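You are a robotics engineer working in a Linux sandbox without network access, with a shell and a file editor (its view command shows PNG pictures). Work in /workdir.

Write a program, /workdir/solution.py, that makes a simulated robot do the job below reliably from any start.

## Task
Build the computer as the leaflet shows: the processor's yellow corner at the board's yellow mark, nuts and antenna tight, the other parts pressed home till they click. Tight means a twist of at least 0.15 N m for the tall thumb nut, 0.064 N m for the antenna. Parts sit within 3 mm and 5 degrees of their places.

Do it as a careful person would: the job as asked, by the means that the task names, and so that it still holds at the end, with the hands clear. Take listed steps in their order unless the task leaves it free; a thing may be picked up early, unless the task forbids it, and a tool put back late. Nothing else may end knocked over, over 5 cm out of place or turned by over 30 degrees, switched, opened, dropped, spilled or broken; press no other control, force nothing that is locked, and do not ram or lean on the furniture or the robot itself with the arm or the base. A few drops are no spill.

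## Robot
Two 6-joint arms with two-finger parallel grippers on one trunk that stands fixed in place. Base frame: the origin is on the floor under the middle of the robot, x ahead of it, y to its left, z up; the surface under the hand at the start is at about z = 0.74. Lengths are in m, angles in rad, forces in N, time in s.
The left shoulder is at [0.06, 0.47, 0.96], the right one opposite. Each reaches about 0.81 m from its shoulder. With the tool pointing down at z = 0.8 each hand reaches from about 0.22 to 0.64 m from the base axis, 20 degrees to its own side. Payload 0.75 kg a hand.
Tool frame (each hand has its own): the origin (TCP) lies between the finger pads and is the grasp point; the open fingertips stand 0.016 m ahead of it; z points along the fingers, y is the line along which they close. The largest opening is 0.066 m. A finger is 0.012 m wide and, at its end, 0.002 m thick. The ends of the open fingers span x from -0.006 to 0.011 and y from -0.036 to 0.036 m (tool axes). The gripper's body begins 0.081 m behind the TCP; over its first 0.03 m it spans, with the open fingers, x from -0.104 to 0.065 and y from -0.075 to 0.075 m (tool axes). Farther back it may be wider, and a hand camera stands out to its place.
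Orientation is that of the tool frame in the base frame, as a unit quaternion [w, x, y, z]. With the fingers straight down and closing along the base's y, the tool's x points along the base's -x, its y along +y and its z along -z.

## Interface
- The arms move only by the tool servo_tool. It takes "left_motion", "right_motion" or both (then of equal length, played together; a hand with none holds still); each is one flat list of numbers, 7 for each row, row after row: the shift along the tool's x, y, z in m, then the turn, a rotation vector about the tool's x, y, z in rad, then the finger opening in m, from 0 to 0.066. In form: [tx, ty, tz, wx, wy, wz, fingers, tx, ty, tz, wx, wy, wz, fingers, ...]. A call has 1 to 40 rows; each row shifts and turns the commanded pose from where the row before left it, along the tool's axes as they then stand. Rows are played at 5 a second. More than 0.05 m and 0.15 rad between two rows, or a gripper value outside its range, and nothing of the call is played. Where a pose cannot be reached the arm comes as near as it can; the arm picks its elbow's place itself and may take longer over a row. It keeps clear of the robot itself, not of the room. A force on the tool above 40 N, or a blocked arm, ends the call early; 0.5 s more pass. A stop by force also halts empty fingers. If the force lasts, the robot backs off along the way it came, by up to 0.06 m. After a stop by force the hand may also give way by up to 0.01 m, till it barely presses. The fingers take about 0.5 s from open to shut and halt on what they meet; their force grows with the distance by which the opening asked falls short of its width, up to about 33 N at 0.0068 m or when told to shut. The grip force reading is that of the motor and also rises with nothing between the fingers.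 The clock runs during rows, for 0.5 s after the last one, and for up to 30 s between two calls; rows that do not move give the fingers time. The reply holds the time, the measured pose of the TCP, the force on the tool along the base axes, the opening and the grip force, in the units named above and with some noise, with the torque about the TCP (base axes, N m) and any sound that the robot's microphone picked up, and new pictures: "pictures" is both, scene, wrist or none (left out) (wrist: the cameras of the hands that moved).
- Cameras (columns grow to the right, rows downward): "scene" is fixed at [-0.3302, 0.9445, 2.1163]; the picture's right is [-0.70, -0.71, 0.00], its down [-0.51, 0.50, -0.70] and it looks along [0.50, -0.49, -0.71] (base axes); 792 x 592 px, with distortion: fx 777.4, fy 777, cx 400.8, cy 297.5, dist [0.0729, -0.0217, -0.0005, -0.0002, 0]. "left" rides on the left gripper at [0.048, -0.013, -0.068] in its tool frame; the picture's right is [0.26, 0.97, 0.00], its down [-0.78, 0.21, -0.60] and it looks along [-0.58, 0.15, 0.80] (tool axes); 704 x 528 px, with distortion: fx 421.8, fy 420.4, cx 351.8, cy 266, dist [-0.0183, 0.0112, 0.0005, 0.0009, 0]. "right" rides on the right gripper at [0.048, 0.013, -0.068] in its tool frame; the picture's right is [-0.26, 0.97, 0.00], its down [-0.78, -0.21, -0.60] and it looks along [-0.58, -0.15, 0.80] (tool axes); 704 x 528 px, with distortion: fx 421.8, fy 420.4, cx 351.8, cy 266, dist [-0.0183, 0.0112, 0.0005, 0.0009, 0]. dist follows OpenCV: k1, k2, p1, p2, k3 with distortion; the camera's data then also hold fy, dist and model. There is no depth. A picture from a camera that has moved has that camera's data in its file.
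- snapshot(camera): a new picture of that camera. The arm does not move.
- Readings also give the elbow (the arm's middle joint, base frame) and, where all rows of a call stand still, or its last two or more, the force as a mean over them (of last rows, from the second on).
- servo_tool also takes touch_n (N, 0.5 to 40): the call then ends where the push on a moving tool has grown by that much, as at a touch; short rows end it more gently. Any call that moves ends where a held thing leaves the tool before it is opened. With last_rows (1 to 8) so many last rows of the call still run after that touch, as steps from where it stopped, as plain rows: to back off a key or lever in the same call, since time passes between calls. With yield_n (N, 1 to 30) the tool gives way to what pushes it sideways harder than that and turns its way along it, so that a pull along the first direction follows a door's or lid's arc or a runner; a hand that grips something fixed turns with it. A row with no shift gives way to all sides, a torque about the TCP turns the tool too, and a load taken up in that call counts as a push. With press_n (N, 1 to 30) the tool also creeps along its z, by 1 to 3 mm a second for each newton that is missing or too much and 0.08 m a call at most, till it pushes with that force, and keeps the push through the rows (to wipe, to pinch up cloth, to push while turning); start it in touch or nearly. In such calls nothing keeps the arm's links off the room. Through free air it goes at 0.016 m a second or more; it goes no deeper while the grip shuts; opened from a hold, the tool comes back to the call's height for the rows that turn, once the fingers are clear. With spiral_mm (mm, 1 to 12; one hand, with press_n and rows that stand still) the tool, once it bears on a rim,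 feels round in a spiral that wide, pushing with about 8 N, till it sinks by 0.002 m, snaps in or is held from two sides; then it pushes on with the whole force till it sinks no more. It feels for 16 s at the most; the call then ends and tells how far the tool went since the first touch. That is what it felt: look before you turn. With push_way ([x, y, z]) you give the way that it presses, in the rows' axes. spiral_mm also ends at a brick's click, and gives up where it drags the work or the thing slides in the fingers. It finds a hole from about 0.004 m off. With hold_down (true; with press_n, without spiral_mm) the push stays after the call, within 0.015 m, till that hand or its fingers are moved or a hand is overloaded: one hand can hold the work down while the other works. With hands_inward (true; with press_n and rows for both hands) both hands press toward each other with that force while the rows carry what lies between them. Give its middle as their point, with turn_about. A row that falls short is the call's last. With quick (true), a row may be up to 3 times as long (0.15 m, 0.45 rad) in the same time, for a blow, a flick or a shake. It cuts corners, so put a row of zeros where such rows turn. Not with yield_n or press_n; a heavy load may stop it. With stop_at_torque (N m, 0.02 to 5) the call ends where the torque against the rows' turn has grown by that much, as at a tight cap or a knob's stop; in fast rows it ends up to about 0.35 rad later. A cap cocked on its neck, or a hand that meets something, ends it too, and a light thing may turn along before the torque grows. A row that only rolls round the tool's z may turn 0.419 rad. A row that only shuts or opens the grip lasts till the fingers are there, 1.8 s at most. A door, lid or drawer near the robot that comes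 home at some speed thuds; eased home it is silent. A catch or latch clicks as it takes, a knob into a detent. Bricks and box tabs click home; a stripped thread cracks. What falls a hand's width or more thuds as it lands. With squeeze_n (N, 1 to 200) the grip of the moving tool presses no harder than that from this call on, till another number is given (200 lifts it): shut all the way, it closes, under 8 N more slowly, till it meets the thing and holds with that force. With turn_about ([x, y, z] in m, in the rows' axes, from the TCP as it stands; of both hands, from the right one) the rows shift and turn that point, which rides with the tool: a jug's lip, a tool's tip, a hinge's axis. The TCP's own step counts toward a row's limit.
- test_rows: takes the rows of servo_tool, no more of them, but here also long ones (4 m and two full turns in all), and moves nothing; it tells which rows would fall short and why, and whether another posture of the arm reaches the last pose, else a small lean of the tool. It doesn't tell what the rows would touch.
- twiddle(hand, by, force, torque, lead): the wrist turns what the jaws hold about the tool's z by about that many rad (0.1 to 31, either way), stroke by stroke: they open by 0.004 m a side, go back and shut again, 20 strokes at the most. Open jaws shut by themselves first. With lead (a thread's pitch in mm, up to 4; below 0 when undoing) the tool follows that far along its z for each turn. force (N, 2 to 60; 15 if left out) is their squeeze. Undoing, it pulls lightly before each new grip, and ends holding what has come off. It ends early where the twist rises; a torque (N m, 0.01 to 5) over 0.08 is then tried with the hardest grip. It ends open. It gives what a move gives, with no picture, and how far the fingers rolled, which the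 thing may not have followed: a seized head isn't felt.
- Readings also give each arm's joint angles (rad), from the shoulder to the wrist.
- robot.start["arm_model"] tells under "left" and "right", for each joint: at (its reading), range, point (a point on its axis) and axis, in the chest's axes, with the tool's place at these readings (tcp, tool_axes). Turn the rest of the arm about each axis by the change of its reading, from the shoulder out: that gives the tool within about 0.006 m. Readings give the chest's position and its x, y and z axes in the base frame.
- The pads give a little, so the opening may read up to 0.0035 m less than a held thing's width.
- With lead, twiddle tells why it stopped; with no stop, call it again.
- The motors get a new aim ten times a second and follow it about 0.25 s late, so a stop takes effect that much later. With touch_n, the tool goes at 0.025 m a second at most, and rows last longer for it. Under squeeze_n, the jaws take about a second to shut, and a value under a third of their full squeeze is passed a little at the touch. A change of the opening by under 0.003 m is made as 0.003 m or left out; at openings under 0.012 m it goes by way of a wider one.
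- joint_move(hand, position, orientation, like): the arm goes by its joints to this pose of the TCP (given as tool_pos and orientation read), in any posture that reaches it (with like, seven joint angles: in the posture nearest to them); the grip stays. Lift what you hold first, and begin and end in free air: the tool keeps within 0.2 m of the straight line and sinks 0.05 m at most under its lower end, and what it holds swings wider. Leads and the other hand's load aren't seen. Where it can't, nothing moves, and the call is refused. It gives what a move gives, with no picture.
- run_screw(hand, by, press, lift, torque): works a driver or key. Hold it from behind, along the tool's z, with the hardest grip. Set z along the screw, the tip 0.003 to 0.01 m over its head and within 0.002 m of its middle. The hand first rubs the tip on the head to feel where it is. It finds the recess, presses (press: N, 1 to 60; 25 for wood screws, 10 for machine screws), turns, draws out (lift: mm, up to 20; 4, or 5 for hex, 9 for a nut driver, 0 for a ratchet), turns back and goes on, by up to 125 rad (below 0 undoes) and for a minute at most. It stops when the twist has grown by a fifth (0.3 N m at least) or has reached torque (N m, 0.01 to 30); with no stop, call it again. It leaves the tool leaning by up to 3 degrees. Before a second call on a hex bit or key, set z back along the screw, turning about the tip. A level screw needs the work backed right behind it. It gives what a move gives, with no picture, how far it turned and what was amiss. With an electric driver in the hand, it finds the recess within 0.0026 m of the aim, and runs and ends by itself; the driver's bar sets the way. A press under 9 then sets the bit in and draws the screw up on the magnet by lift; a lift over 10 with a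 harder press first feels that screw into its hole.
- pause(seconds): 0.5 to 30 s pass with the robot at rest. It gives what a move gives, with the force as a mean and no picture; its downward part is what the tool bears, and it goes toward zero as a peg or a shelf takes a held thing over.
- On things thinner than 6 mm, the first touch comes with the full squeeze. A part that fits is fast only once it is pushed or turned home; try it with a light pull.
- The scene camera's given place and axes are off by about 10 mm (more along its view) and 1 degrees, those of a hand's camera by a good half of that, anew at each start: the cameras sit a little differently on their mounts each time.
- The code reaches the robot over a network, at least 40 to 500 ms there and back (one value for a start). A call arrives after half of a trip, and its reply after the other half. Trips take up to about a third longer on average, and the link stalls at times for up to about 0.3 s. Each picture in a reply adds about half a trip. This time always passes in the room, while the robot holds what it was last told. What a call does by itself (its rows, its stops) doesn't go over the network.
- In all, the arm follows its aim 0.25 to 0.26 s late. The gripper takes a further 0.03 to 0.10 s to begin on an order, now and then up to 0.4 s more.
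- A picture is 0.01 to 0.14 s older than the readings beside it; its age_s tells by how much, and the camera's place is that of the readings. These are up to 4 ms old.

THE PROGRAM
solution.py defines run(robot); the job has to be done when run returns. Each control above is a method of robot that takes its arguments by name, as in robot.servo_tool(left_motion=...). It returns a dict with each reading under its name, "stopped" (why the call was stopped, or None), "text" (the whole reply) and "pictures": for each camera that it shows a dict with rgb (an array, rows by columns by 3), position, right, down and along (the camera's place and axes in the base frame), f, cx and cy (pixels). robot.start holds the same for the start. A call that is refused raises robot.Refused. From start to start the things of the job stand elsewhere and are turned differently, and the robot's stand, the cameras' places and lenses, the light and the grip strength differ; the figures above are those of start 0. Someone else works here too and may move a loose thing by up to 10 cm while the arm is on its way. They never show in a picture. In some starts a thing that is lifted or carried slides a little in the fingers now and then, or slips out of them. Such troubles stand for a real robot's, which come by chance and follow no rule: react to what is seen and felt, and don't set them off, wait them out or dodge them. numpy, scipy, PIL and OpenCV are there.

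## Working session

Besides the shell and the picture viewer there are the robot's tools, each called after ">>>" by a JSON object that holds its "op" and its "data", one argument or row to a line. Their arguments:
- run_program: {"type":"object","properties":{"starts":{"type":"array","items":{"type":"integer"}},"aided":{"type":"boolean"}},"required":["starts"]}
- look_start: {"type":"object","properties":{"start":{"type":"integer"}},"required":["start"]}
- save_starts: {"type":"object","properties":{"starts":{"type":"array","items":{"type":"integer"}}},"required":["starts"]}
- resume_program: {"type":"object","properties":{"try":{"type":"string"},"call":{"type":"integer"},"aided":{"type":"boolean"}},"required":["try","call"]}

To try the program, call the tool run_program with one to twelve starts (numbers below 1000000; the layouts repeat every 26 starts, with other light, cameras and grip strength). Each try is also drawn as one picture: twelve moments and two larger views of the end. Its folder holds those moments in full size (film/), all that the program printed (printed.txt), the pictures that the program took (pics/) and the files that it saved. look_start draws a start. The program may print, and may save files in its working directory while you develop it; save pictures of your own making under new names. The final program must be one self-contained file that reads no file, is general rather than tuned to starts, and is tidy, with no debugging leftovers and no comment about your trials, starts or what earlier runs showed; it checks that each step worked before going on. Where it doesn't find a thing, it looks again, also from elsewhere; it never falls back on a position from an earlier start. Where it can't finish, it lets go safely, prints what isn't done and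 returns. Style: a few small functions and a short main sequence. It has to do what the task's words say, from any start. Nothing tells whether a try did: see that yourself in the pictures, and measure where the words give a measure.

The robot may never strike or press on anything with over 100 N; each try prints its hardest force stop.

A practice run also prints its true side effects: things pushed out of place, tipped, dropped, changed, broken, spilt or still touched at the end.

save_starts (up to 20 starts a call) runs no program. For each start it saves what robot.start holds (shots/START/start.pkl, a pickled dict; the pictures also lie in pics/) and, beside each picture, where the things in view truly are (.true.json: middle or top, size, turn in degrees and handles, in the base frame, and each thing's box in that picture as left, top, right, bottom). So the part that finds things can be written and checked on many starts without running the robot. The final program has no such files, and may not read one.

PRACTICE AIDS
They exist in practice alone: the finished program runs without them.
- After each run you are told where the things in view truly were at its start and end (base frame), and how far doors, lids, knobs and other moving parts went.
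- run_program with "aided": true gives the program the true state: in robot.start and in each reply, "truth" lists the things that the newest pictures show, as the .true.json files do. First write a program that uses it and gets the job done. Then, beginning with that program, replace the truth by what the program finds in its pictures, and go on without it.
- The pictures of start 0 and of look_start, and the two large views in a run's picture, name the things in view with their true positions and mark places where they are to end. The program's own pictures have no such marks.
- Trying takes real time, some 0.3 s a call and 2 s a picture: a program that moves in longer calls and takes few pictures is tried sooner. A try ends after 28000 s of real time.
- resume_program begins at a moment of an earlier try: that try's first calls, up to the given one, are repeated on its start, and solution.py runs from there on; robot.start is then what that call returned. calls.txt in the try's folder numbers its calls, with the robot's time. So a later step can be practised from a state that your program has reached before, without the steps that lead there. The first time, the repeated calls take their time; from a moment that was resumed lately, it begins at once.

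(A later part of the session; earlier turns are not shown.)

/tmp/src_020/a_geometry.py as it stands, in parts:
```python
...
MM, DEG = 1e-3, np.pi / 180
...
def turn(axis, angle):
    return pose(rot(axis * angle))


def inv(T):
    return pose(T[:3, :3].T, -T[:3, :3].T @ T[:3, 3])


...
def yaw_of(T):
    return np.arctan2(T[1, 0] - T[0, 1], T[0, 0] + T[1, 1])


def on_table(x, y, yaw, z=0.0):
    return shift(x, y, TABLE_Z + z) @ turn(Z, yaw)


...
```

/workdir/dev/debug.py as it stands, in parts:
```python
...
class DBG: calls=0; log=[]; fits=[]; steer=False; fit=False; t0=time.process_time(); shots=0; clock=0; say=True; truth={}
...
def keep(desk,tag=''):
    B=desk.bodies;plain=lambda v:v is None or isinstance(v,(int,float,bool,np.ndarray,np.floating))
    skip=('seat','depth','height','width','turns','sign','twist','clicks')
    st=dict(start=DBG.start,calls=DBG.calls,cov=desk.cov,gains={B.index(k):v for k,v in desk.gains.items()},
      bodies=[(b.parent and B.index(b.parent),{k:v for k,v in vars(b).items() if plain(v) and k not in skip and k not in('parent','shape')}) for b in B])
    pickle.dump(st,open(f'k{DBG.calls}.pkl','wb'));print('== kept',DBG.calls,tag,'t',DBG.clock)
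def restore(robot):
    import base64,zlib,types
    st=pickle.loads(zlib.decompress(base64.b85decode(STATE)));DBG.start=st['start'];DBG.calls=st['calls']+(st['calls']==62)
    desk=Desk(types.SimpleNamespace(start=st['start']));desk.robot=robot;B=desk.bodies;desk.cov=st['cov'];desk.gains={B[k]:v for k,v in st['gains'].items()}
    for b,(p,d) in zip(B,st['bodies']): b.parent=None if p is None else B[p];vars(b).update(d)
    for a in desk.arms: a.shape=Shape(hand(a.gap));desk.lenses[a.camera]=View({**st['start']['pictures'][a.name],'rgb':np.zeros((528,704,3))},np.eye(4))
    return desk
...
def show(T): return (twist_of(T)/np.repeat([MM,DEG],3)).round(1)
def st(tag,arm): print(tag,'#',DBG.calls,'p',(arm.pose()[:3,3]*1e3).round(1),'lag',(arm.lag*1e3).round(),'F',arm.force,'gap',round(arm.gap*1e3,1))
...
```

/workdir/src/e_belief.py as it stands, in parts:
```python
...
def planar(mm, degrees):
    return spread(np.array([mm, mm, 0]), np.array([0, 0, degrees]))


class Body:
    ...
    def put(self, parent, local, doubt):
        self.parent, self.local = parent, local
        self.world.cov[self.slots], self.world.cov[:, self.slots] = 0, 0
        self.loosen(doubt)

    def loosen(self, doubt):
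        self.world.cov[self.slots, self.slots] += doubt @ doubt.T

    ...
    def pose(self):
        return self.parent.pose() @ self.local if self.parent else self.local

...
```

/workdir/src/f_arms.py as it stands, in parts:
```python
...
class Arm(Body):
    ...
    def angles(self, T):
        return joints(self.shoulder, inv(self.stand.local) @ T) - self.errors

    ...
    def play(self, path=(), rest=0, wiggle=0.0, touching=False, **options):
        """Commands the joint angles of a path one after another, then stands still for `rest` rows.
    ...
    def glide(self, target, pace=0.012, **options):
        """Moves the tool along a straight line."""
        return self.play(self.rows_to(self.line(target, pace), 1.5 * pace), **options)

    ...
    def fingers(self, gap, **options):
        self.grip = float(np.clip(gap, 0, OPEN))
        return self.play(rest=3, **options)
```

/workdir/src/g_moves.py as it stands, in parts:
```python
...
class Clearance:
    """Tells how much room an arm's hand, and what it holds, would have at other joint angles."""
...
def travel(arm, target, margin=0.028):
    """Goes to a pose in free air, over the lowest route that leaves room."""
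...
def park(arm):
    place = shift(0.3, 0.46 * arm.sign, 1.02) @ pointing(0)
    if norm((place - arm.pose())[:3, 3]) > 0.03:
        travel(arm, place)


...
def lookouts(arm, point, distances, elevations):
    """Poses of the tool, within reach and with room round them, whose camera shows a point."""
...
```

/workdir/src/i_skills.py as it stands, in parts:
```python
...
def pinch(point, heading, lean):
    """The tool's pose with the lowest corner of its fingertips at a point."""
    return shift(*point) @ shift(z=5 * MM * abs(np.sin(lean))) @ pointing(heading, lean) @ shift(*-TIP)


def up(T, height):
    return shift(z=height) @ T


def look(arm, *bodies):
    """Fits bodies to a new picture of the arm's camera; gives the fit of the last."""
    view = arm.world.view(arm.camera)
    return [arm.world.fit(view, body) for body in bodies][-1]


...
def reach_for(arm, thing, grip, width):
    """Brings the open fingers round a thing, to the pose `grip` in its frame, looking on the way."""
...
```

```bash
cd /workdir && for f in dev/debug.py dev/make.py dev/setup0.py dev/x9.py dev/world.py dev/t.py dev/fake.py dev/ed.py dev/plan_plot.py; do echo "#### $f"; cat $f; done; ls runs shots | head -80
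```

```text
#### dev/debug.py
import pickle, time, traceback
np.set_printoptions(precision=3, suppress=True, linewidth=200)
def F(x): return x
class DBG: calls=0; log=[]; fits=[]; steer=False; fit=False; t0=time.process_time(); shots=0; clock=0; say=True; truth={}
def DEBUG_SAY(*a):
    if DBG.say: print('   .',*[round(float(x),4) if isinstance(x,(float,np.floating)) else x for x in a])
def DEBUG_STEER(arm,e):
    if DBG.steer: print('   steer',(e[:3]*1e3).round(1),(e[3:]/DEG).round(1),((arm.q-getattr(arm,'q0',arm.q))*1e3).round(),(arm.lag*1e3).round());arm.q0=arm.q
def DEBUG_CALL(desk,name,args,reply):
    DBG.calls+=1;DBG.clock=reply.get('clock');DBG.shots+=len(reply.get('pictures') or {})
    known=('clock','left_','right_','left joints','right joints','chest')
    extra=[l for l in reply['text'].split('\n') if l and not l.startswith(known)]
    DBG.truth.update({(x['name'],tuple(x['centre'])):(DBG.calls,x) for x in things(reply)});extra=[l for l in extra if not l.startswith(('truth','stops so far')) and l!='heard: fake click' and l!=reply['stopped']]
    if extra or reply['stopped']: print('  !',DBG.calls,name,{k:v for k,v in args.items() if 'motion' not in k},reply['stopped'],extra)
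    DBG.log.append(dict(n=DBG.calls,name=name,args=args,r={k:v for k,v in reply.items() if k!='pictures'},q=[a.q for a in desk.arms],lag=[a.lag for a in desk.arms],err=[a.errors for a in desk.arms]))
def DEBUG(view,scene,body,share,count,u):
    if not hasattr(view,'n'): view.n=DBG.calls
    if DBG.fit: print('   .','fit',view.n,view.camera.name,body.name,round(share,2),count,'u',round(norm(u),1),(twist_of(inv(body.pose())@scene[0][1])/np.repeat([MM,DEG],3)).round(1))
    DBG.fits.append(dict(n=view.n,cam=view.camera.name,name=body.name,T=view.T,B=scene[0][1],share=share,count=count))
    if getattr(DBG,'draw',True):
        im=np.clip(view.rgb[...,::-1],0,255).astype(np.uint8).copy();e=Edges(view,scene,5,1500)
        if e.count:
            px,_=e.flow(view,inv(view.T)@scene[0][1]);d,g=e.match(view,px,2.5)
            for p,dd,gg in zip(px,d,g): cv2.circle(im,tuple(int(v) for v in np.round(p*16)),12,(0,255,255) if gg>.4 and abs(dd)<.8 else (255,0,255) if gg>.4 else (0,0,255),-1,cv2.LINE_AA,4)
        cv2.putText(im,f'{view.n} {view.camera.name} {body.name} {share:.2f} {count}',(4,520),0,.6,(0,255,0),2)
        cv2.imwrite(f'f{view.n:04d}_{len(DBG.fits):03d}_{body.name.replace(" ","_")}.jpg',im,[1,88])
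def dump(): pickle.dump(dict(log=DBG.log,fits=DBG.fits),open('log.pkl','wb'));print('calls',DBG.calls,'pictures',DBG.shots,'clock',DBG.clock,'cpu',round(time.process_time()-DBG.t0))
def keep(desk,tag=''):
    B=desk.bodies;plain=lambda v:v is None or isinstance(v,(int,float,bool,np.ndarray,np.floating))
    skip=('seat','depth','height','width','turns','sign','twist','clicks')
    st=dict(start=DBG.start,calls=DBG.calls,cov=desk.cov,gains={B.index(k):v for k,v in desk.gains.items()},
      bodies=[(b.parent and B.index(b.parent),{k:v for k,v in vars(b).items() if plain(v) and k not in skip and k not in('parent','shape')}) for b in B])
    pickle.dump(st,open(f'k{DBG.calls}.pkl','wb'));print('== kept',DBG.calls,tag,'t',DBG.clock)
def restore(robot):
    import base64,zlib,types
    st=pickle.loads(zlib.decompress(base64.b85decode(STATE)));DBG.start=st['start'];DBG.calls=st['calls']+(st['calls']==62)
    desk=Desk(types.SimpleNamespace(start=st['start']));desk.robot=robot;B=desk.bodies;desk.cov=st['cov'];desk.gains={B[k]:v for k,v in st['gains'].items()}
    for b,(p,d) in zip(B,st['bodies']): b.parent=None if p is None else B[p];vars(b).update(d)
    for a in desk.arms: a.shape=Shape(hand(a.gap));desk.lenses[a.camera]=View({**st['start']['pictures'][a.name],'rgb':np.zeros((528,704,3))},np.eye(4))
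    return desk
def begin(robot):
    DBG.start={**{k:v for k,v in robot.start.items() if k!='truth'},'pictures':{c:{k:v for k,v in p.items() if k!='rgb'} for c,p in robot.start['pictures'].items()}}
def show(T): return (twist_of(T)/np.repeat([MM,DEG],3)).round(1)
def st(tag,arm): print(tag,'#',DBG.calls,'p',(arm.pose()[:3,3]*1e3).round(1),'lag',(arm.lag*1e3).round(),'F',arm.force,'gap',round(arm.gap*1e3,1))
def DEBUG_SNAP(r): DBG.calls+=1;return r
def things(r):
    t=r.get('truth') or [];return t['things'] if isinstance(t,dict) else t
def true_of(desk,part):
    c=apply(part.pose(),(part.shape.low+part.shape.high)/2);g=[x for n,x in DBG.truth.values() if part.name.split()[-1] in x['name'] and n>=DBG.calls-1]
    if not g: return '',''
    x=min(g,key=lambda x:norm(c-x['centre']));return 'true z %.0f'%(x['foot_top_z'][0]*1e3-740),((c-x['centre'])*1e3).round(1),x['tilt']
def DEBUG_SEEN(part,seat,before,shares): print('  >',DBG.calls,show(before),show(offset(part,seat)),np.round(shares,2),'F',part.arm.force,*true_of(part.world,part))
def DEBUG_KEEP(desk,tag,part=None,seat=None):
    if part: part.goal=seat
    keep(desk,tag+' '+(part.name if part else ''))
#### dev/make.py
"make.py [experiment.py ...] [state.pkl]: writes solution.py from src, the debug hooks and an experiment"
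import sys,os,base64,zlib
src=''.join(open('/workdir/src/'+f).read() for f in sorted(os.listdir('/workdir/src')) if f.endswith('.py'))
a=src.index('# ----')
src=src[:a]+open('/workdir/dev/debug.py').read()+src[a:]+'\nSTATE=None\n'
for f in sys.argv[1:]: src+='\nSTATE=%r\n'%base64.b85encode(zlib.compress(open(f,'rb').read())) if f.endswith('.pkl') else '\n'+open(f).read()
src+='''
_run=run
def run(robot):
    try:
        if not STATE: begin(robot)
        _run(robot)
    except Exception: print(traceback.format_exc())
    finally: dump()
'''
open('/workdir/solution.py','w').write(src)
#### dev/setup0.py
def setup(robot):
    desk=Desk(robot)
    truth=robot.start['truth'];truth=truth['things'] if isinstance(truth,dict) else truth
    for arm in desk.arms:
        desk.fit(desk.view(arm.camera,robot.start),arm)
        park(arm);arm.fingers(0.025);desk.fit(desk.view(arm.camera),arm);arm.fingers(OPEN)
    v=desk.view(desk.overhead);B=desk.board
    def at(*names,i=None):
        g=[t for t in truth if t['name'] in names];g=g if i is None else g[i:i+1]
        return on_table(*np.mean([t['centre'] for t in g],0)[:2],(g[0]['yaw']+90)*DEG)
    P=desk.parts
    for b,T in zip(desk.racks+[P[1],P[2],P[3],P[4],P[12]],[at('processor'),at('red memory stick','white memory stick'),at('teal drive'),at('yellow flash stick','antenna'),at('graphics card','sound card')@shift(.011),
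        at('cooler'),at('tall thumb nut',i=0),at('tall thumb nut',i=1),at('cooler fan'),at('purple heat sink')]): b.put(desk.top,T,planar(4,2));b.home=T
    B.put(desk.top,spot(v,B.shape,np.arange(-45,46,15)*DEG,desk.scene())[0][1],planar(25,6));desk.fit(v,B,least=.2)
    for arm in desk.arms:
        for h,e,d,r in ((160,60,.33,0),(110,70,.25,40),(190,45,.25,-30),(140,80,.2,-40)):
            T=viewpoint(arm,apply(B.pose(),(-.08,arm.sign*.04-.02,.015)),direction(h*DEG*arm.sign,e*DEG),d,r*DEG)
            if arm.reaches(T) and Clearance(arm)(arm.angles(T))>.03: travel(arm,T);w=desk.view(arm.camera);desk.fit(w,B)
        print(arm.name,arm.errors/DEG,np.sqrt(np.diag(desk.cov)[arm.slots])/DEG,B.pose()[:3,3],yaw_of(B.pose())/DEG)
        park(arm)
    B.home=B.pose()
    return desk
#### dev/x9.py
def run(robot):
    desk=restore(robot);DBG.fit=False;L,R=desk.arms;B=desk.board
    B.local=B.local@shift(z=-.0007)
    for p in desk.parts[:5]: p.local=p.local@shift(z=.0007);p.local[:3,3]=p.seat[:3,3]
    for part in (desk.parts[5],desk.parts[8]): print('=====',part.name);install(part)
    park(L)
    for part in desk.parts[9:14]: print('=====',part.name);install(part)
#### dev/world.py
"desks laid out as the 26 layouts, for planning checks"
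import pickle,types,os,sys
src=''.join(open('/workdir/src/'+f).read() for f in sorted(os.listdir('/workdir/src')) if f.endswith('.py'))
a=src.index('# ----');exec(src[:a]+open('/workdir/dev/debug.py').read()+src[a:]);DBG.say=False
LAY=pickle.load(open('/workdir/dev/lay.pkl','rb'));LAY[24]['board']=on_table(.625,.09,0)
def make(s):
    desk=Desk(types.SimpleNamespace(start=pickle.load(open(f'/workdir/shots/{s}/start.pkl','rb'))));P=desk.parts
    for b,k in zip(desk.racks+[P[1],P[2],P[3],P[4],P[12],desk.board],'proc memory drive holder cards cooler nut0 nut1 fan sink board'.split()): b.put(desk.top,LAY[s][k],planar(1,1));b.home=LAY[s][k]
    for a in desk.arms: a.q=a.angles(shift(0.3,0.46*a.sign,1.02)@pointing(0))
    return desk
#### dev/t.py
exec(open('/workdir/dev/world.py').read())
for s in range(26):
    d=make(s);R=d.right;rack,dr=d.racks[4],d.racks[2];g=d.parts[14];H=rack.local;G=[x for x,l in grips(g) if 0<=l<=50*DEG]
    ol=outline(rack.shape);out=[]
    for sh in (0,.02,.04):
        for t in range(0,-50,-3):
            rack.local=H@shift(-sh)@turn(Z,t*DEG)
            if max(R.angles(g.pose()@x)[2] for x in G)>.62: break
        out.append('%3d(%3.0f)'%(t,dr.shape.distance(apply(inv(dr.pose())@rack.local,ol)).min()*1e3))
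    # trailer path: turn 4.5 rad/m
    for k in range(30):
        rack.local=H@shift(-k*.005,-k*.005*k*.011*0)@turn(Z,-k*.005*4.5)
        if max(R.angles(g.pose()@x)[2] for x in G)>.62: break
    print(s,H[:2,3].round(3),round(yaw_of(H)/DEG),*out,'trailer',k*5,round(k*.0225/DEG),round(dr.shape.distance(apply(inv(dr.pose())@rack.local,ol)).min()*1e3))
#### dev/fake.py
"a crude stand-in robot for checks of syntax and planning: perfect kinematics, start pictures, every fit succeeds"
import sys,pickle,os,json,numpy as np
n=sys.argv[1] if len(sys.argv)>1 else 0
os.makedirs('/tmp/w',exist_ok=True);os.chdir('/tmp/w')
g={'__name__':'sol'};exec(compile(open('/workdir/solution.py').read(),'solution.py','exec'),g)
class Rob:
    Refused=RuntimeError
    def __init__(s):
        s.start=pickle.load(open(f'/workdir/shots/{n}/start.pkl','rb'));s.start['truth']=json.load(open(f'/workdir/shots/{n}/pics/000_scene.true.json'))['things'];s.r=dict(s.start,text='');s.T={}
    def sync(s):
        for a in s.desk.arms:
            if a.name not in s.T: s.T[a.name]=[g['links'](a.shoulder,a.q+a.lag)[0],a.q];s.r[a.name+'_finger_gap']=a.gap
    def servo_tool(s,**k):
        s.sync()
        for a in s.desk.arms:
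            T,q=s.T[a.name]
            for row in np.reshape(k.get(a.name+'_motion',[]),(-1,7)):
                assert np.linalg.norm(row[:3])<=.05 and np.linalg.norm(row[3:6])<=(.419 if np.linalg.norm(row[3:5])<1e-9 else .15),row
                T=g['moved'](T,row[:6]);c=g['joints'](a.shoulder,T);q=np.clip(q,c-g['LAG'][1],c-g['LAG'][0])
                if c[2]<.3: print('FAKE: stretched',a.name,c.round(2))
                near=min(s.desk.parts,key=lambda p:np.linalg.norm(p.pose()[:3,3]-T[:3,3]) if p.known() else 9)
                s.r[a.name+'_finger_gap']=row[6] or near.width
            s.T[a.name]=[T,q];s.r[a.name+'_joint angles']=np.insert(q*np.where([1,0,0,1,0,1],-a.sign,1),2,0);s.r[a.name+'_tool_pos']=g['links'](a.shoulder,q)[0][:3,3]
        return dict(s.r,text='heard: fake click',left_torque=[0,0,.4],right_torque=[0,0,.4],stopped='torque' if 'stop_at_torque' in k else None)
    def __getattr__(s,n): return lambda **k: s.servo_tool()
rob=Rob();real=g['World'].fit;init=g['Desk'].__init__
def patched(s,r): init(s,r);rob.desk=s
g['Desk'].__init__=patched
g['World'].fit=lambda s,v,b,*a,**k: real(s,v,b,*a,**k) if v.camera.name=='scene' else 1.0
g['run'](rob)
#### dev/ed.py
def sub(f,a,b):
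    import glob
    f=glob.glob('/workdir/src/'+f+'*')[0];s=open(f).read();assert a in s,(f,a);open(f,'w').write(s.replace(a,b,1))
def between(f,a,b,new):
    import glob
    f=glob.glob('/workdir/src/'+f+'*')[0];s=open(f).read();i=s.index(a);j=s.index(b,i+1) if b else len(s);open(f,'w').write(s[:i]+new+s[j:])
#### dev/plan_plot.py
exec(open('/workdir/dev/mpart.py').read())
F=lambda x:x
LAY=pickle.load(open('/workdir/dev/lay.pkl','rb'))
SH={k:Shape(f()) for k,f in dict(memory=memory_rack,drive=drive_rack,fan=fan,holder=holder,cooler=cooler,cards=card_rack,proc=pedestal,sink=heat_sink,nut0=nut,nut1=nut,board=board).items()}
def plot(L,label='',extra=(),s=300):
    im=np.full((int(.75*s),int(1.2*s),3),255,np.uint8);P=lambda p:np.int32(np.c_[(.66-p[:,1])*s,(.88-p[:,0])*s]*16)
    for y in (.47,-.47): cv2.circle(im,tuple(P(np.array([[.06,y]]))[0]),int(.58*s*16),(200,200,200),1,cv2.LINE_AA,4)
    for k,T,c in [(k,T,(0,0,0)) for k,T in L.items()]+list(extra):
        lo,hi=SH[k].low,SH[k].high;cv2.polylines(im,[P(apply(T,[(lo[0],lo[1],0),(hi[0],lo[1],0),(hi[0],hi[1],0),(lo[0],hi[1],0)]))],True,c,1,cv2.LINE_AA,4)
        if k=='board':
            for p in P(apply(T,[(.046,0,0),(-.046,0,0),(-.14,-.155,0)])): cv2.circle(im,tuple(p),30,c,-1,cv2.LINE_AA,4)
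    cv2.putText(im,str(label),(2,12),0,.45,(0,0,255),1);im[-1]=im[:,-1]=0;return im
if __name__=='__main__': tile([plot(L,s) for s,L in LAY.items()],5)
runs:
002_start1
004_start0
005_start0
006_start0
007_start0
008_start3
009_start3
010_start3
011_start3
012_start3
013_start6
014_start6
015_start6
016_start6
017_start6
018_start6
019_start6
020_start6
021_start6
022_start6
023_start7

shots:
0
1
10
11
12
13
14
15
16
17
18
19
2
20
21
22
23
24
25
3
4
5
6
7
8
9
```

View /workdir/start0/pics/000_scene.png

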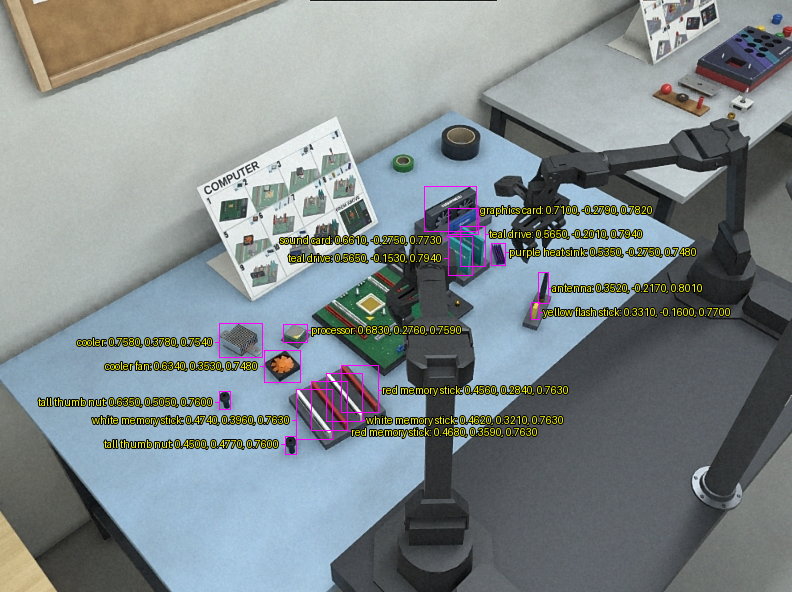

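```bash
cd /workdir && sed -i 's/rack,dr=/rk,dr=/; s/H=rack.local/H=rk.local/; s/outline(rack.shape)/outline(rk.shape)/; s/rack\.local/rk.local/g' dev/t.py && time python3 dev/t.py; python3 dev/plan_plot.py; ls -la dev/*.png; grep -n "def tile" -A8 dev/*.py | head -20
```

```text
0 [ 0.697 -0.278] -5 -18( 38)  -9( 20)  -3(  1) trailer 30 8 11
1 [ 0.657 -0.209] -4  -6( 47)   0( 32)   0( 13) trailer 10 3 40
2 [ 0.69  -0.273] -11  -9( 51)  -3( 35)   0( 18) trailer 15 4 39
3 [ 0.645 -0.273] 13 -18( 53)  -9( 20)   0( -4) trailer 25 6 12
4 [ 0.64  -0.248] -10   0( 33)   0( 15)   0(  0) trailer 0 0 33
5 [ 0.651 -0.282] 24 -30( 61) -24( 45)   0( -3) trailer 45 12 5
6 [ 0.657 -0.31 ] -4  -3( 21)   0(  5)   0(  0) trailer 5 1 17
7 [ 0.66  -0.271] 27 -36( 74) -30( 54) -24( 29) trailer 55 14 4
8 [ 0.678 -0.2  ] 16 -36( 34) -27( 22) -21(  7) trailer 55 14 0
9 [ 0.684 -0.265] 6 -24( 41) -18( 26)  -9(  2) trailer 40 10 4
10 [ 0.623 -0.219] 3   0( 30)   0( 11)   0( -9) trailer 0 0 30
11 [ 0.669 -0.328] -1 -12( 45)  -3( 29)   0( 10) trailer 20 5 29
12 [ 0.666 -0.235] -14   0( 34)   0( 18)   0(  4) trailer 0 0 34
13 [ 0.694 -0.324] -5 -15( 34)  -9( 21)  -3(  5) trailer 25 6 17
14 [ 0.671 -0.295] 19 -33( 61) -24( 32) -18(  9) trailer 50 13 -5
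15 [ 0.72  -0.276] 4 -36(  7) -27(  2) -21(  0) trailer 55 14 0
16 [ 0.651 -0.223] -2  -6( 59)   0( 38)   0( 18) trailer 10 3 51
17 [ 0.647 -0.257] 1  -6( 28)   0(  4)   0( -9) trailer 10 3 16
18 [ 0.685 -0.228] -7 -12( 27)  -6( 14)   0(  0) trailer 20 5 14
19 [ 0.64  -0.233] 4  -6( 33)   0(  8)   0( -9) trailer 10 3 21
20 [ 0.639 -0.215] 2  -6( 34)   0( 19)   0(  1) trailer 10 3 27
21 [ 0.662 -0.204] 3 -15( 27)  -9( 15)  -3(  0) trailer 25 6 13
22 [ 0.669 -0.174] -15  -3( 41)   0( 27)   0(  9) trailer 5 1 39
23 [ 0.742 -0.311] 1 -42( 47) -33( 42) -24( 36) trailer 65 17 23
24 [ 0.622 -0.234] 2   0( 22)   0(  2)   0( -9) trailer 0 0 22
25 [ 0.66  -0.226] 18 -30( 41) -21( 24) -15(  3) trailer 50 13 -7
-rw-r--r-- 1 agent agent 486497 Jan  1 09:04 dev/s.png
-rw-r--r-- 1 agent agent 756656 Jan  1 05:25 dev/s2.png
dev/lib.py:23:def tile(ims,cols,out='/workdir/dev/s.png'):
dev/lib.py-24-    H=max(i.shape[0] for i in ims);W=max(i.shape[1] for i in ims);S=np.zeros((H*((len(ims)+cols-1)//cols),W*cols,3),np.uint8)
dev/lib.py-25-    for k,i in enumerate(ims): S[k//cols*H:k//cols*H+i.shape[0],k%cols*W:k%cols*W+i.shape[1]]=i
dev/lib.py-26-    cv2.imwrite(out,S)
dev/lib.py-27-def bundle(build,P,obs,iters=6,sig=None,reach=(4,3,2.5,2,1.5,1.5),fixed=()):
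dev/lib.py-28-    """build(P)->list of shapes; obs: list of dict(view, T=[pose per shape or None], extra=[(shape,T)], free=[6xk]) ; poses refined too"""
dev/lib.py-29-    ks=[k for k in P if k not in fixed];P0=dict(P)
dev/lib.py-30-    for it in range(iters):
dev/lib.py-31-        sh=build(P);dE=[]
real	0m2.027s
user	0m2.041s
sys	0m0.100s
```

View /workdir/dev/s.png

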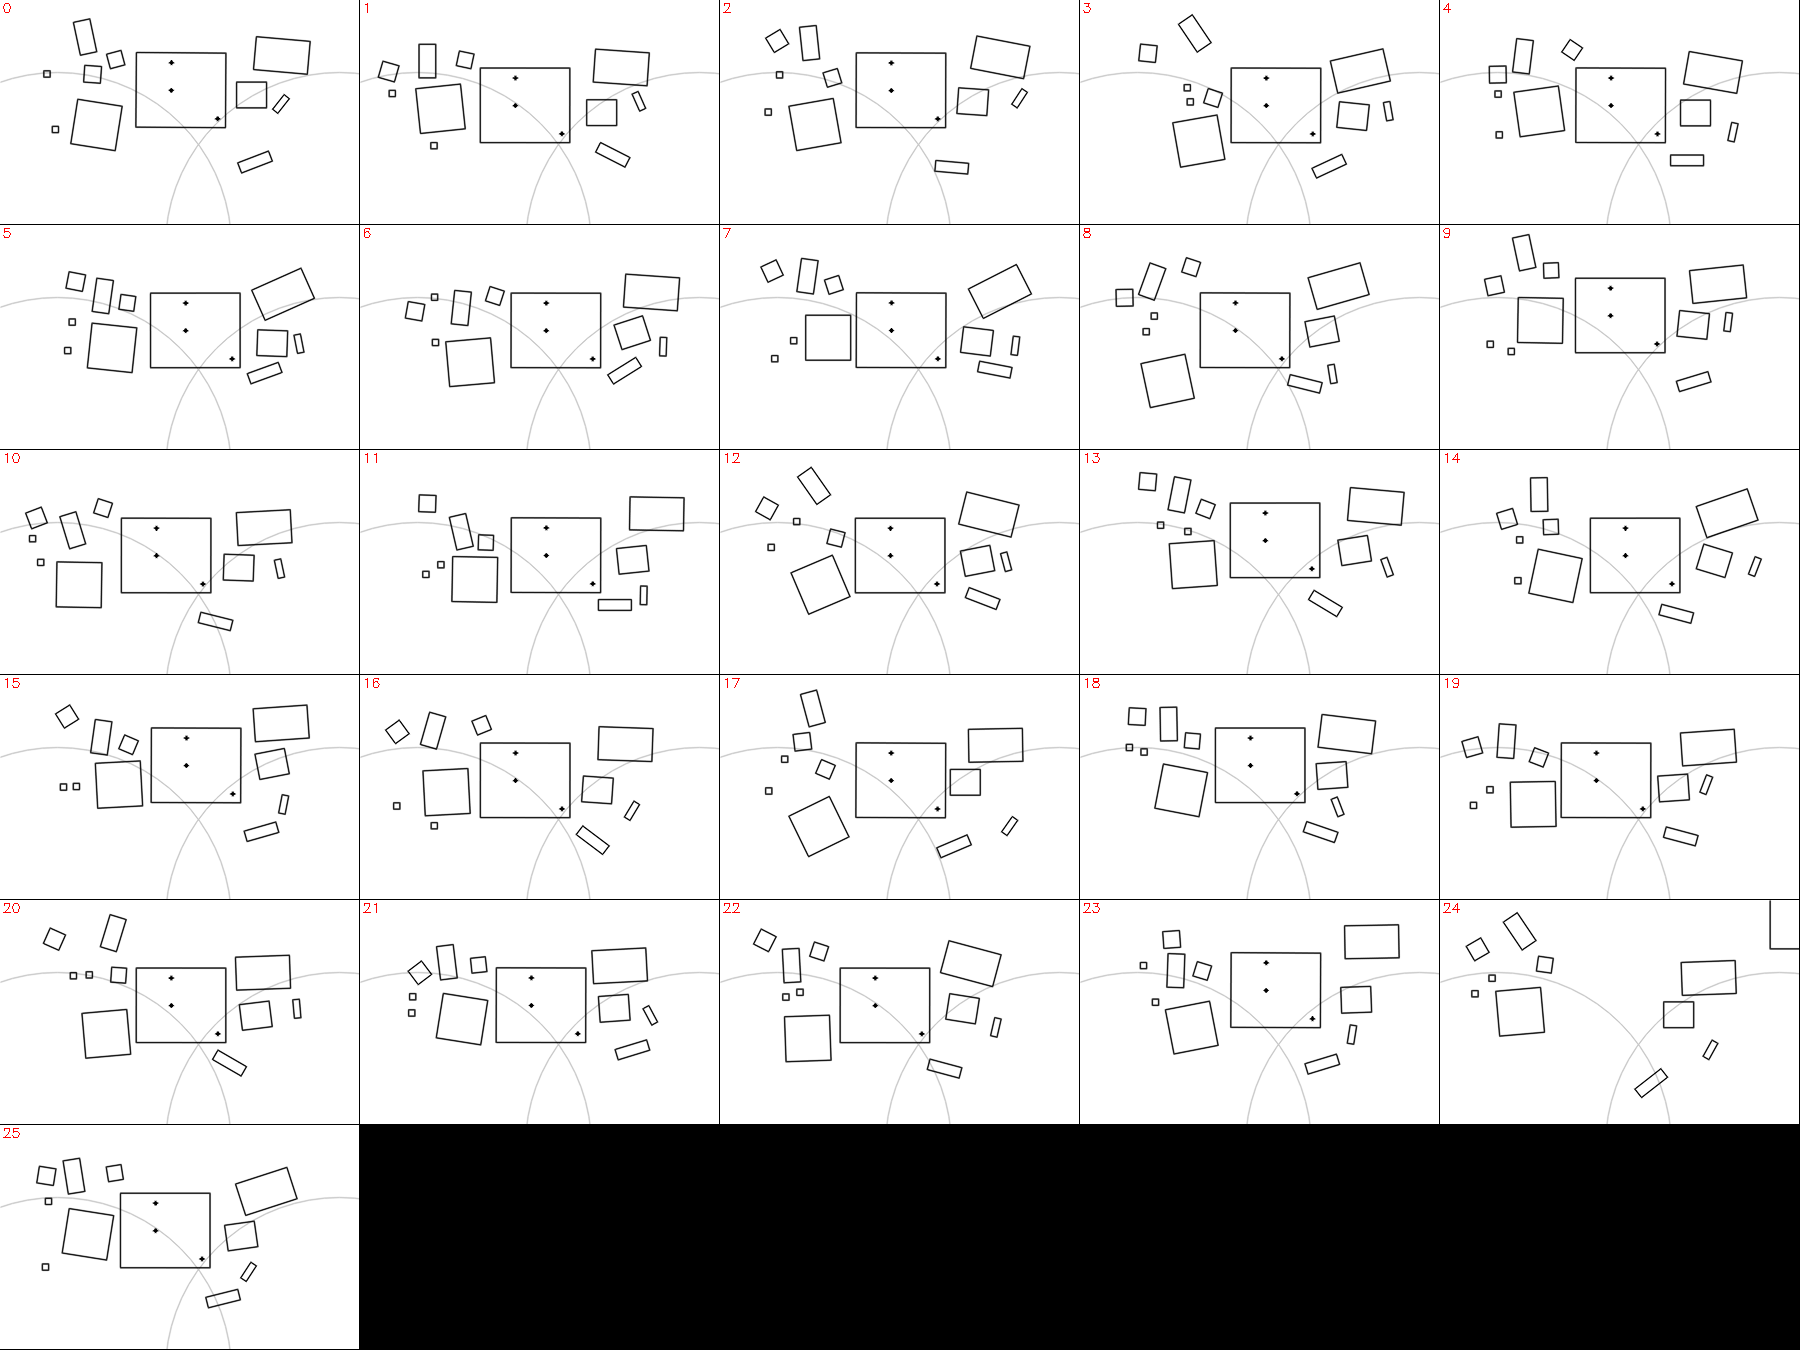

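```bash
cd /workdir && cat > dev/x11.py <<'EOF'
def run(robot):
    desk=restore(robot);DBG.fit=True;L,R=desk.arms;B=desk.board;K=desk.racks[4];S=desk.parts[15];G=desk.parts[14]
    park(L)
    T=next(lookouts(R,K.pose()[:3,3]+Z*.04,(.25,.3),(50,40)));travel(R,T);look(R,K,S,G)
    print('rack',show(inv(K.home)@K.pose()),show(S.local),show(G.local))
    room=Clearance(R,[S],.03)
    for h,lean in ((70,40),(70,30),(60,40),(80,40)):
        grip=pinch((0,-.03,.042),h*DEG,lean*DEG);q=R.angles(S.pose()@grip);print(h,lean,q.round(2),room(q))
    grip=pinch((0,-.03,.042),70*DEG,40*DEG)
    reach_for(R,S,grip,.014)
    look(R,K);print('rack',show(inv(K.home)@K.pose()));st('at',R)
    R.fingers(0);R.play(rest=2);st('shut',R)
    K.loosen(planar(3,6));look(R,K);print('rack',show(inv(K.home)@K.pose()))
    hold=inv(R.pose())@K.pose();T0=K.pose()
    for k in range(1,4):
        goal=T0@turn(Z,-k*12*DEG)
        R.glide(goal@inv(hold),.006,rest=2);st('turn',R)
        K.put(desk.top,on_table(*(R.pose()@hold)[:2,3],yaw_of(R.pose()@hold)),planar(5,6));look(R,K);print('rack',show(inv(K.home)@K.pose()))
    R.fingers(.03);R.glide(up(R.pose(),.05));look(R,K,S,G);print('rack',show(inv(K.home)@K.pose()),show(S.local),show(G.local))
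    T=next(lookouts(R,K.pose()[:3,3]+Z*.04,(.25,.3),(50,40)));travel(R,T);look(R,K,S,G);print('rack',show(inv(K.home)@K.pose()),show(S.local),show(G.local))
    keep(desk,'turned')
EOF
python3 dev/make.py dev/x11.py runs/021_start6/k843.pkl && python3 dev/fake.py 6 2>&1 | tail -30
```

```text
   . right travel [ 0.572 -0.341  0.926] spare 0.0024 1
rack [-0.  -0.  -0.5 -0.1  0.1 -0. ] [-36.   0.   5.   0.   0.   0.] [26.  0.  5.  0.  0.  0.]
70 40 [ 0.02  0.79  1.38  0.87  0.85 -1.66] 0.01149035220745527
70 30 [ 0.07  0.79  1.3   0.6   0.89 -1.39] 0.010907461017882938
60 40 [ 0.04  0.73  1.5   0.94  0.69 -1.59] 0.014033864093540592
80 40 [ 0.    0.86  1.24  0.81  1.02 -1.73] 0.004593107854270348
   . right travel [ 0.615 -0.345  0.846] spare 0.0061 1
   . at grip [-0.  -0.1 -0.4  0.1  0.  -0. ]
rack [-0.  -0.  -0.5 -0.1  0.1 -0. ]
at # 852 p [ 615.1 -345.6  806. ] lag [-0.  5.  2.  1. -0.  0.] F [-0.2  0.   0.5] gap 32.0
shut # 854 p [ 615.1 -345.6  806. ] lag [-0.  5.  2.  1. -0.  0.] F [-0.2  0.   0.5] gap 7.4
rack [-0.  -0.  -0.5 -0.1  0.1 -0. ]
turn # 856 p [ 608.7 -336.2  806. ] lag [  1. -26.   2.   1.  -0.   0.] F [-0.2  0.   0.5] gap 7.4
rack [ -0.   -0.   -0.5  -0.1   0.1 -12. ]
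turn # 858 p [ 604.3 -325.7  806. ] lag [  1. -26.   2.   1.  -1.   0.] F [-0.2  0.   0.5] gap 7.4
rack [ -0.   -0.   -0.5  -0.1   0.1 -24. ]
turn # 860 p [ 602.2 -314.5  806. ] lag [  1. -26.   2.  -1.  -1.   0.] F [-0.2  0.   0.5] gap 7.4
rack [ -0.   -0.   -0.5  -0.1   0.1 -36. ]
rack [ -0.   -0.   -0.5  -0.1   0.1 -36. ] [-36.   0.   5.   0.   0.   0.] [26.  0.  5.  0.  0.  0.]
   . right travel [ 0.572 -0.341  0.926] spare 0.0065 1
rack [ -0.   -0.   -0.5  -0.1   0.1 -36. ] [-36.   0.   5.   0.   0.   0.] [26.  0.  5.  0.  0.  0.]
== kept 866 turned t 0.0
calls 866 pictures 69 clock 0.0 cpu 0
```

>>> {"op": "resume_program", "data": {
  "try": "021_start6",
  "call": 843,
  "aided": true
}}

```text
start 6: the program ran to its end; ended at 1372 s after 33 calls; force stops 2, the hardest at 40 N; side effects: none; picture: runs/024_start6/film.png
truly, at the start (base frame, m): processor middle [0.645, 0.212, 0.759], turned -108.0 degrees; cooler middle [0.605, 0.324, 0.754], turned -96.0 degrees; tall thumb nut middle [0.641, 0.413, 0.76], turned -113.0 degrees; tall thumb nut middle [0.49, 0.41, 0.76], turned -116.0 degrees; cooler fan middle [0.594, 0.478, 0.748], turned -100.0 degrees; red memory stick middle [0.422, 0.313, 0.763], turned -85.0 degrees; white memory stick middle [0.419, 0.351, 0.763], turned -85.0 degrees; white memory stick middle [0.426, 0.276, 0.763], turned -85.0 degrees; red memory stick middle [0.429, 0.238, 0.763], turned -85.0 degrees; graphics card middle [0.67, -0.311, 0.782], turned -94.0 degrees; sound card middle [0.621, -0.308, 0.773], turned -94.0 degrees; teal drive middle [0.515, -0.223, 0.794], turned -72.0 degrees; teal drive middle [0.53, -0.269, 0.794], turned -72.0 degrees; purple heat sink middle [0.476, -0.349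, 0.748], turned -92.0 degrees; yellow flash stick middle [0.38, -0.195, 0.77], turned -58.0 degrees; antenna middle [0.412, -0.246, 0.801], turned -58.0 degrees
truly, at the end (base frame, m): processor middle [0.381, 0.043, 0.766], turned -87.0 degrees; cooler middle [0.38, 0.044, 0.783], turned -87.0 degrees; tall thumb nut middle [0.427, 0.045, 0.793], turned 170.0 degrees; tall thumb nut middle [0.335, 0.04, 0.793], turned 134.0 degrees; cooler fan middle [0.38, 0.044, 0.805], turned -86.0 degrees; red memory stick middle [0.374, 0.123, 0.778], turned -86.0 degrees; white memory stick middle [0.417, 0.352, 0.763], turned -85.0 degrees; white memory stick middle [0.383, -0.015, 0.779], turned 94.0 degrees; red memory stick middle [0.427, 0.239, 0.763], turned -85.0 degrees; graphics card middle [0.664, -0.331, 0.782], turned -145.0 degrees; sound card middle [0.635, -0.29, 0.773], turned -146.0 degrees; teal drive middle [0.409, -0.092, 0.801], turned -86.0 degrees; teal drive middle [0.411, -0.123, 0.801], turned -86.0 degrees; purple heat sink middle [0.265, -0.06, 0.768], turned -86.0 degrees; yellow flash stick middle [0.311, -0.117, 0.778], turned -87.0 degrees; antenna middle [0.251, -0.12, 0.808], turned -42.0 degrees
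10.  -0.3 -5.5] gap 31.7
shut # 864 p [ 617.5 -344.9  806. ] lag [ -2. -23.  -3.  -1.   3.  18.] F [14.3 -0.6 -0.4] gap 7.0
   . fit 865 right card rack 0.14 626 u 1.1 [-1.1  2.3 -0.  -0.  -0.  -3.7]
   . fit 865 right card rack 0.28 541 u 2.4 [ 10.8  -2.6  -0.1   0.   -0.  -15.8]
rack [ 2.6  0.1 -0.6 -0.1  0.1  0.3]
turn # 866 p [ 611.2 -337.1  805.9] lag [  1. -26.   2.   1.  -0.   0.] F [14.6  0.5  0.3] gap 7.0
   . fit 867 right card rack 0.12 643 u 1.5 [-4.9  4.7 -0.2  0.   0.   0. ]
   . fit 867 right card rack 0.41 557 u 2.6 [  7.8  -6.5   0.4   0.   -0.  -15.8]
rack [  9.   -8.2  -0.6  -0.1   0.1 -26.1]
turn # 868 p [ 607.1 -324.2  805.5] lag [  1. -26.   2.   1.  -1.   0.] F [13.   0.8  0. ] gap 7.0
   . fit 869 right card rack 0.13 622 u 1.2 [-1.2  1.6 -0.3 -0.   0.  -4.1]
   . fit 869 right card rack 0.13 762 u 1.7 [ 3.4 16.1  0.3  0.  -0.  -0.4]
rack [  2.9   0.6  -0.6  -0.1   0.1 -23.7]
turn # 870 p [ 605.  -313.   805.2] lag [  1. -26.   2.  -1.  -1.   0.] F [11.7  1.7 -1.9] gap 7.0
   . fit 871 right card rack 0.41 554 u 3.4 [  7.8  -7.7  -0.4  -0.1   0.  -15.5]
   . fit 871 right card rack 0.41 553 u 2.4 [  7.8  -7.7  -0.4  -0.1   0.  -15.5]
rack [  4.   -7.9  -0.5  -0.2   0.1 -50.9]
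   . fit 874 right card rack 0.34 900 u 1.6 [-0.1 -0.8  0.   0.   0.   0.1]
   . fit 874 right card rack 0.36 900 u 0.7 [-0.3 -1.6  0.2  0.1  0.   0. ]
   . fit 874 right sound card 0.5 246 u 1.2 [-0.1 -0.1 -0.1  0.3  0.3 -0.8]
   . fit 874 right sound card 0.53 247 u 0.7 [-1.1 -0.1 -0.7  0.3  1.6 -0.9]
   . fit 874 right graphics card 0.54 620 u 3.3 [-0.8  0.2 -1.5  0.4  2.3  0.6]
   . fit 874 right graphics card 0.52 623 u 1.1 [-1.4 -0.4 -1.6  0.3  2.8  0.4]
rack [  4.   -7.9  -0.5  -0.2   0.1 -50.8] [-36.1  -0.2   4.8   0.2   0.2  -1. ] [27.1 -0.4  5.8  0.3 -0.4 -0.2]
   . right travel [ 0.575 -0.348  0.926] spare 0.006 1
   . fit 876 right card rack 0.62 900 u 3.6 [-2.1 -1.5  0.1 -0.1  0.1 -0.1]
   . fit 876 right card rack 0.61 900 u 1.1 [-2.2 -1.8  0.7  0.1 -0.  -0.2]
   . fit 876 right sound card 0.52 189 u 1.5 [-0.3 -0.2 -0.1  0.3 -0.4  0.8]
   . fit 876 right sound card 0.59 181 u 1.8 [-2.6 -1.8 -2.   3.4  1.9  0.6]
   . fit 876 right graphics card 0.62 602 u 0.5 [-0.3 -0.   0.1  0.   0.  -0.2]
   . fit 876 right graphics card 0.62 606 u 1.0 [-1.2 -1.7  1.4 -0.5  0.4 -0.3]
rack [  2.7  -9.7  -0.5  -0.2   0.1 -51.2] [-36.2  -0.4   4.7   0.4   0.   -0.3] [27.  -0.3  5.8  0.2 -0.3 -0.4]
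== kept 876 turned t 1371.8
calls 876 pictures 10 clock 1371.8 cpu 4
```

View /workdir/runs/024_start6/film.png

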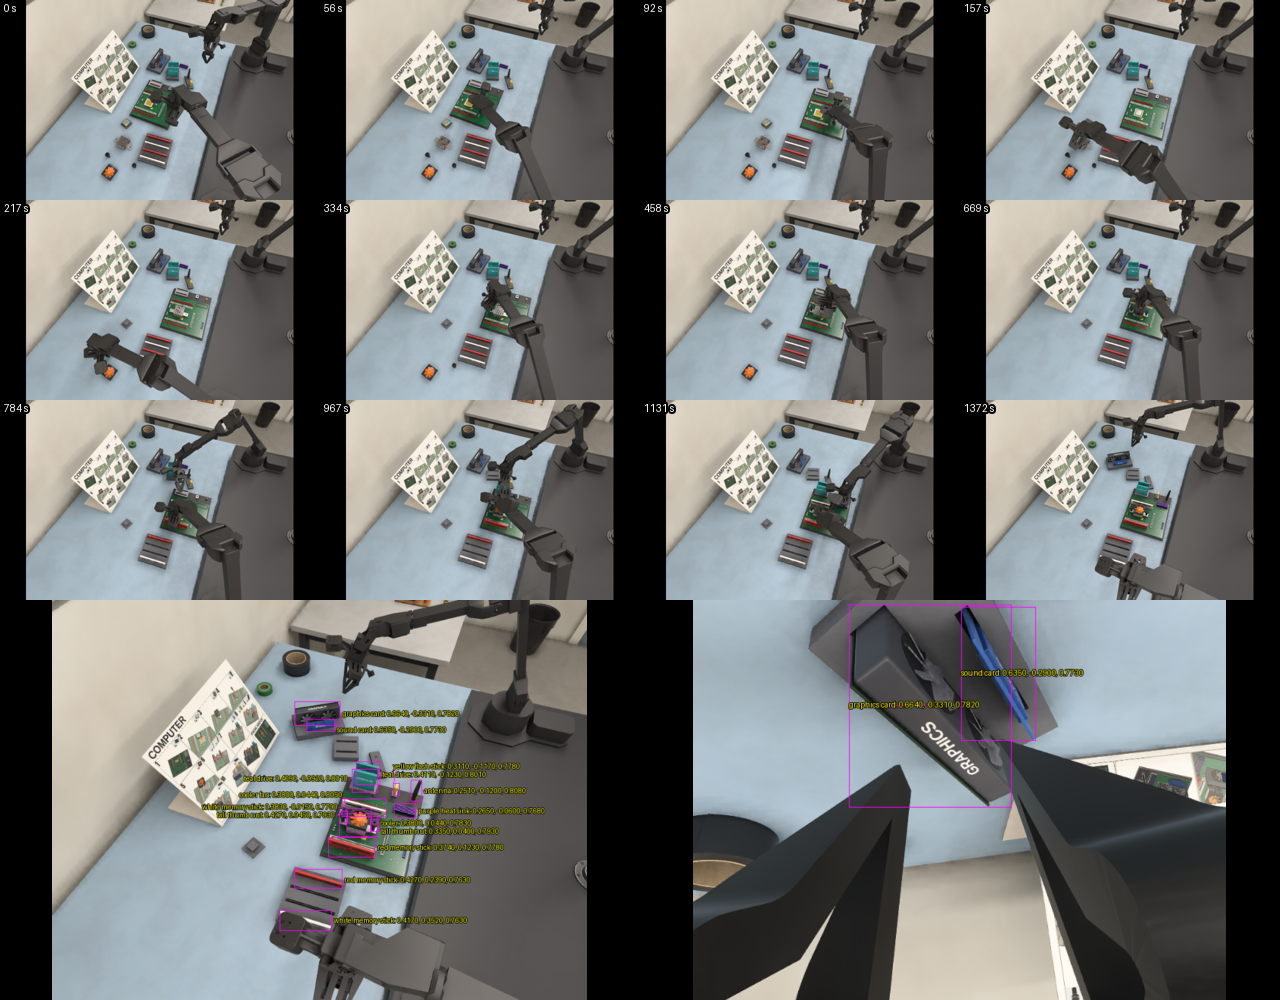

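```bash
cd /workdir && head -30 runs/024_start6/printed.txt; ls runs/024_start6; grep -n "!" runs/021_start6/printed.txt | cut -c1-220 | head -40
```

```text
   . right travel [ 0.572 -0.341  0.926] spare 0.0024 1
   . fit 845 right card rack 0.75 900 u 2.2 [ 1.4 -0.  -0.7  0.1 -0.1  0.5]
   . fit 845 right sound card 0.94 202 u 0.8 [-0.  -0.2 -0.3 -0.  -0.2 -0.2]
   . fit 845 right graphics card 0.59 443 u 0.6 [-0.1  0.1  0.3  0.2 -0.  -0. ]
   . fit 845 right graphics card 0.67 441 u 1.2 [ 1.8 -0.6  1.7 -0.2 -2.5 -0.7]
rack [ 0.6 -0.  -0.5 -0.1  0.1  0.5] [-36.   -0.2   4.8  -0.   -0.2  -0.2] [27.8 -0.6  6.7 -0.2 -2.5 -0.7]
70 40 [ 0.02  0.79  1.38  0.87  0.85 -1.67] 0.009814094222755275
70 30 [ 0.07  0.8   1.3   0.6   0.88 -1.4 ] 0.009472931328421565
60 40 [ 0.04  0.74  1.5   0.94  0.69 -1.6 ] 0.013705032704197588
80 40 [ 0.    0.86  1.24  0.81  1.02 -1.73] 0.0031465086600531295
   . right travel [ 0.616 -0.346  0.846] spare 0.0058 1
   . fit 847 right card rack 0.6 900 u 3.6 [ 1.9  0.5 -0.1  0.1  0.1  0.2]
   . fit 847 right card rack 0.61 900 u 0.6 [ 2.   0.6 -0.2  0.1  0.1  0.3]
   . fit 849 right card rack 0.5 900 u 2.8 [-0.   0.2 -0.5 -0.  -0.  -0.2]
   . fit 849 right card rack 0.51 900 u 2.5 [-0.   0.2 -0.5 -0.  -0.1 -0.3]
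   . at grip [-0.9 -0.9  0.  -0.2 -0.1  0.4]
   . fit 862 right card rack 0.47 900 u 1.3 [ 0.4 -0.2  0.  -0.  -0.  -0.2]
   . fit 862 right card rack 0.52 900 u 4.3 [ 0.2 -0.5  1.1 -0.   0.  -0.1]
rack [ 2.6  0.1 -0.6 -0.1  0.1  0.3]
at # 862 p [ 618.2 -345.6  806. ] lag [ -1. -26.   1.  -1.   0.   5.] F [10.  -0.3 -5.5] gap 31.7
shut # 864 p [ 617.5 -344.9  806. ] lag [ -2. -23.  -3.  -1.   3.  18.] F [14.3 -0.6 -0.4] gap 7.0
   . fit 865 right card rack 0.14 626 u 1.1 [-1.1  2.3 -0.  -0.  -0.  -3.7]
   . fit 865 right card rack 0.28 541 u 2.4 [ 10.8  -2.6  -0.1   0.   -0.  -15.8]
rack [ 2.6  0.1 -0.6 -0.1  0.1  0.3]
turn # 866 p [ 611.2 -337.1  805.9] lag [  1. -26.   2.   1.  -0.   0.] F [14.6  0.5  0.3] gap 7.0
   . fit 867 right card rack 0.12 643 u 1.5 [-4.9  4.7 -0.2  0.   0.   0. ]
   . fit 867 right card rack 0.41 557 u 2.6 [  7.8  -6.5   0.4   0.   -0.  -15.8]
rack [  9.   -8.2  -0.6  -0.1   0.1 -26.1]
turn # 868 p [ 607.1 -324.2  805.5] lag [  1. -26.   2.   1.  -1.   0.] F [13.   0.8  0. ] gap 7.0
   . fit 869 right card rack 0.13 622 u 1.2 [-1.2  1.6 -0.3 -0.   0.  -4.1]
calls.txt
f0845_001_card_rack.jpg
f0845_002_sound_card.jpg
f0845_003_graphics_card.jpg
f0845_004_graphics_card.jpg
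f0847_005_card_rack.jpg
f0847_006_card_rack.jpg
f0849_007_card_rack.jpg
f0849_008_card_rack.jpg
f0862_009_card_rack.jpg
f0862_010_card_rack.jpg
f0865_011_card_rack.jpg
f0865_012_card_rack.jpg
f0867_013_card_rack.jpg
f0867_014_card_rack.jpg
f0869_015_card_rack.jpg
f0869_016_card_rack.jpg
f0871_017_card_rack.jpg
f0871_018_card_rack.jpg
f0874_019_card_rack.jpg
f0874_020_card_rack.jpg
f0874_021_sound_card.jpg
f0874_022_sound_card.jpg
f0874_023_graphics_card.jpg
f0874_024_graphics_card.jpg
f0876_025_card_rack.jpg
f0876_026_card_rack.jpg
f0876_027_sound_card.jpg
f0876_028_sound_card.jpg
f0876_029_graphics_card.jpg
f0876_030_graphics_card.jpg
film
film.png
k876.pkl
log.pkl
pics
printed.txt
solution.py
17:  ! 454 servo_tool {} None ['heard: snap']
40:  ! 503 servo_tool {} None ['heard: snap']
65:  ! 563 servo_tool {} None ['heard: snap']
89:  ! 620 servo_tool {} None ['heard: snap']
111:  ! 686 servo_tool {'press_n': 9, 'spiral_mm': 2.5, 'push_way': [np.float64(-0.0884378741854204), np.float64(0.0015343421772356905), np.float64(0.9960805129123078)]} stopped in row 10 (right hand): it sank and bears 
116:  ! 693 servo_tool {} None ['heard: snap']
142:  ! 758 servo_tool {} None ['heard: snap']
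165:  ! 830 servo_tool {'stop_at_torque': 0.0448} stopped in row 9 (right hand): the torque grew by the amount asked; the commanded pose is now the measured one []
```

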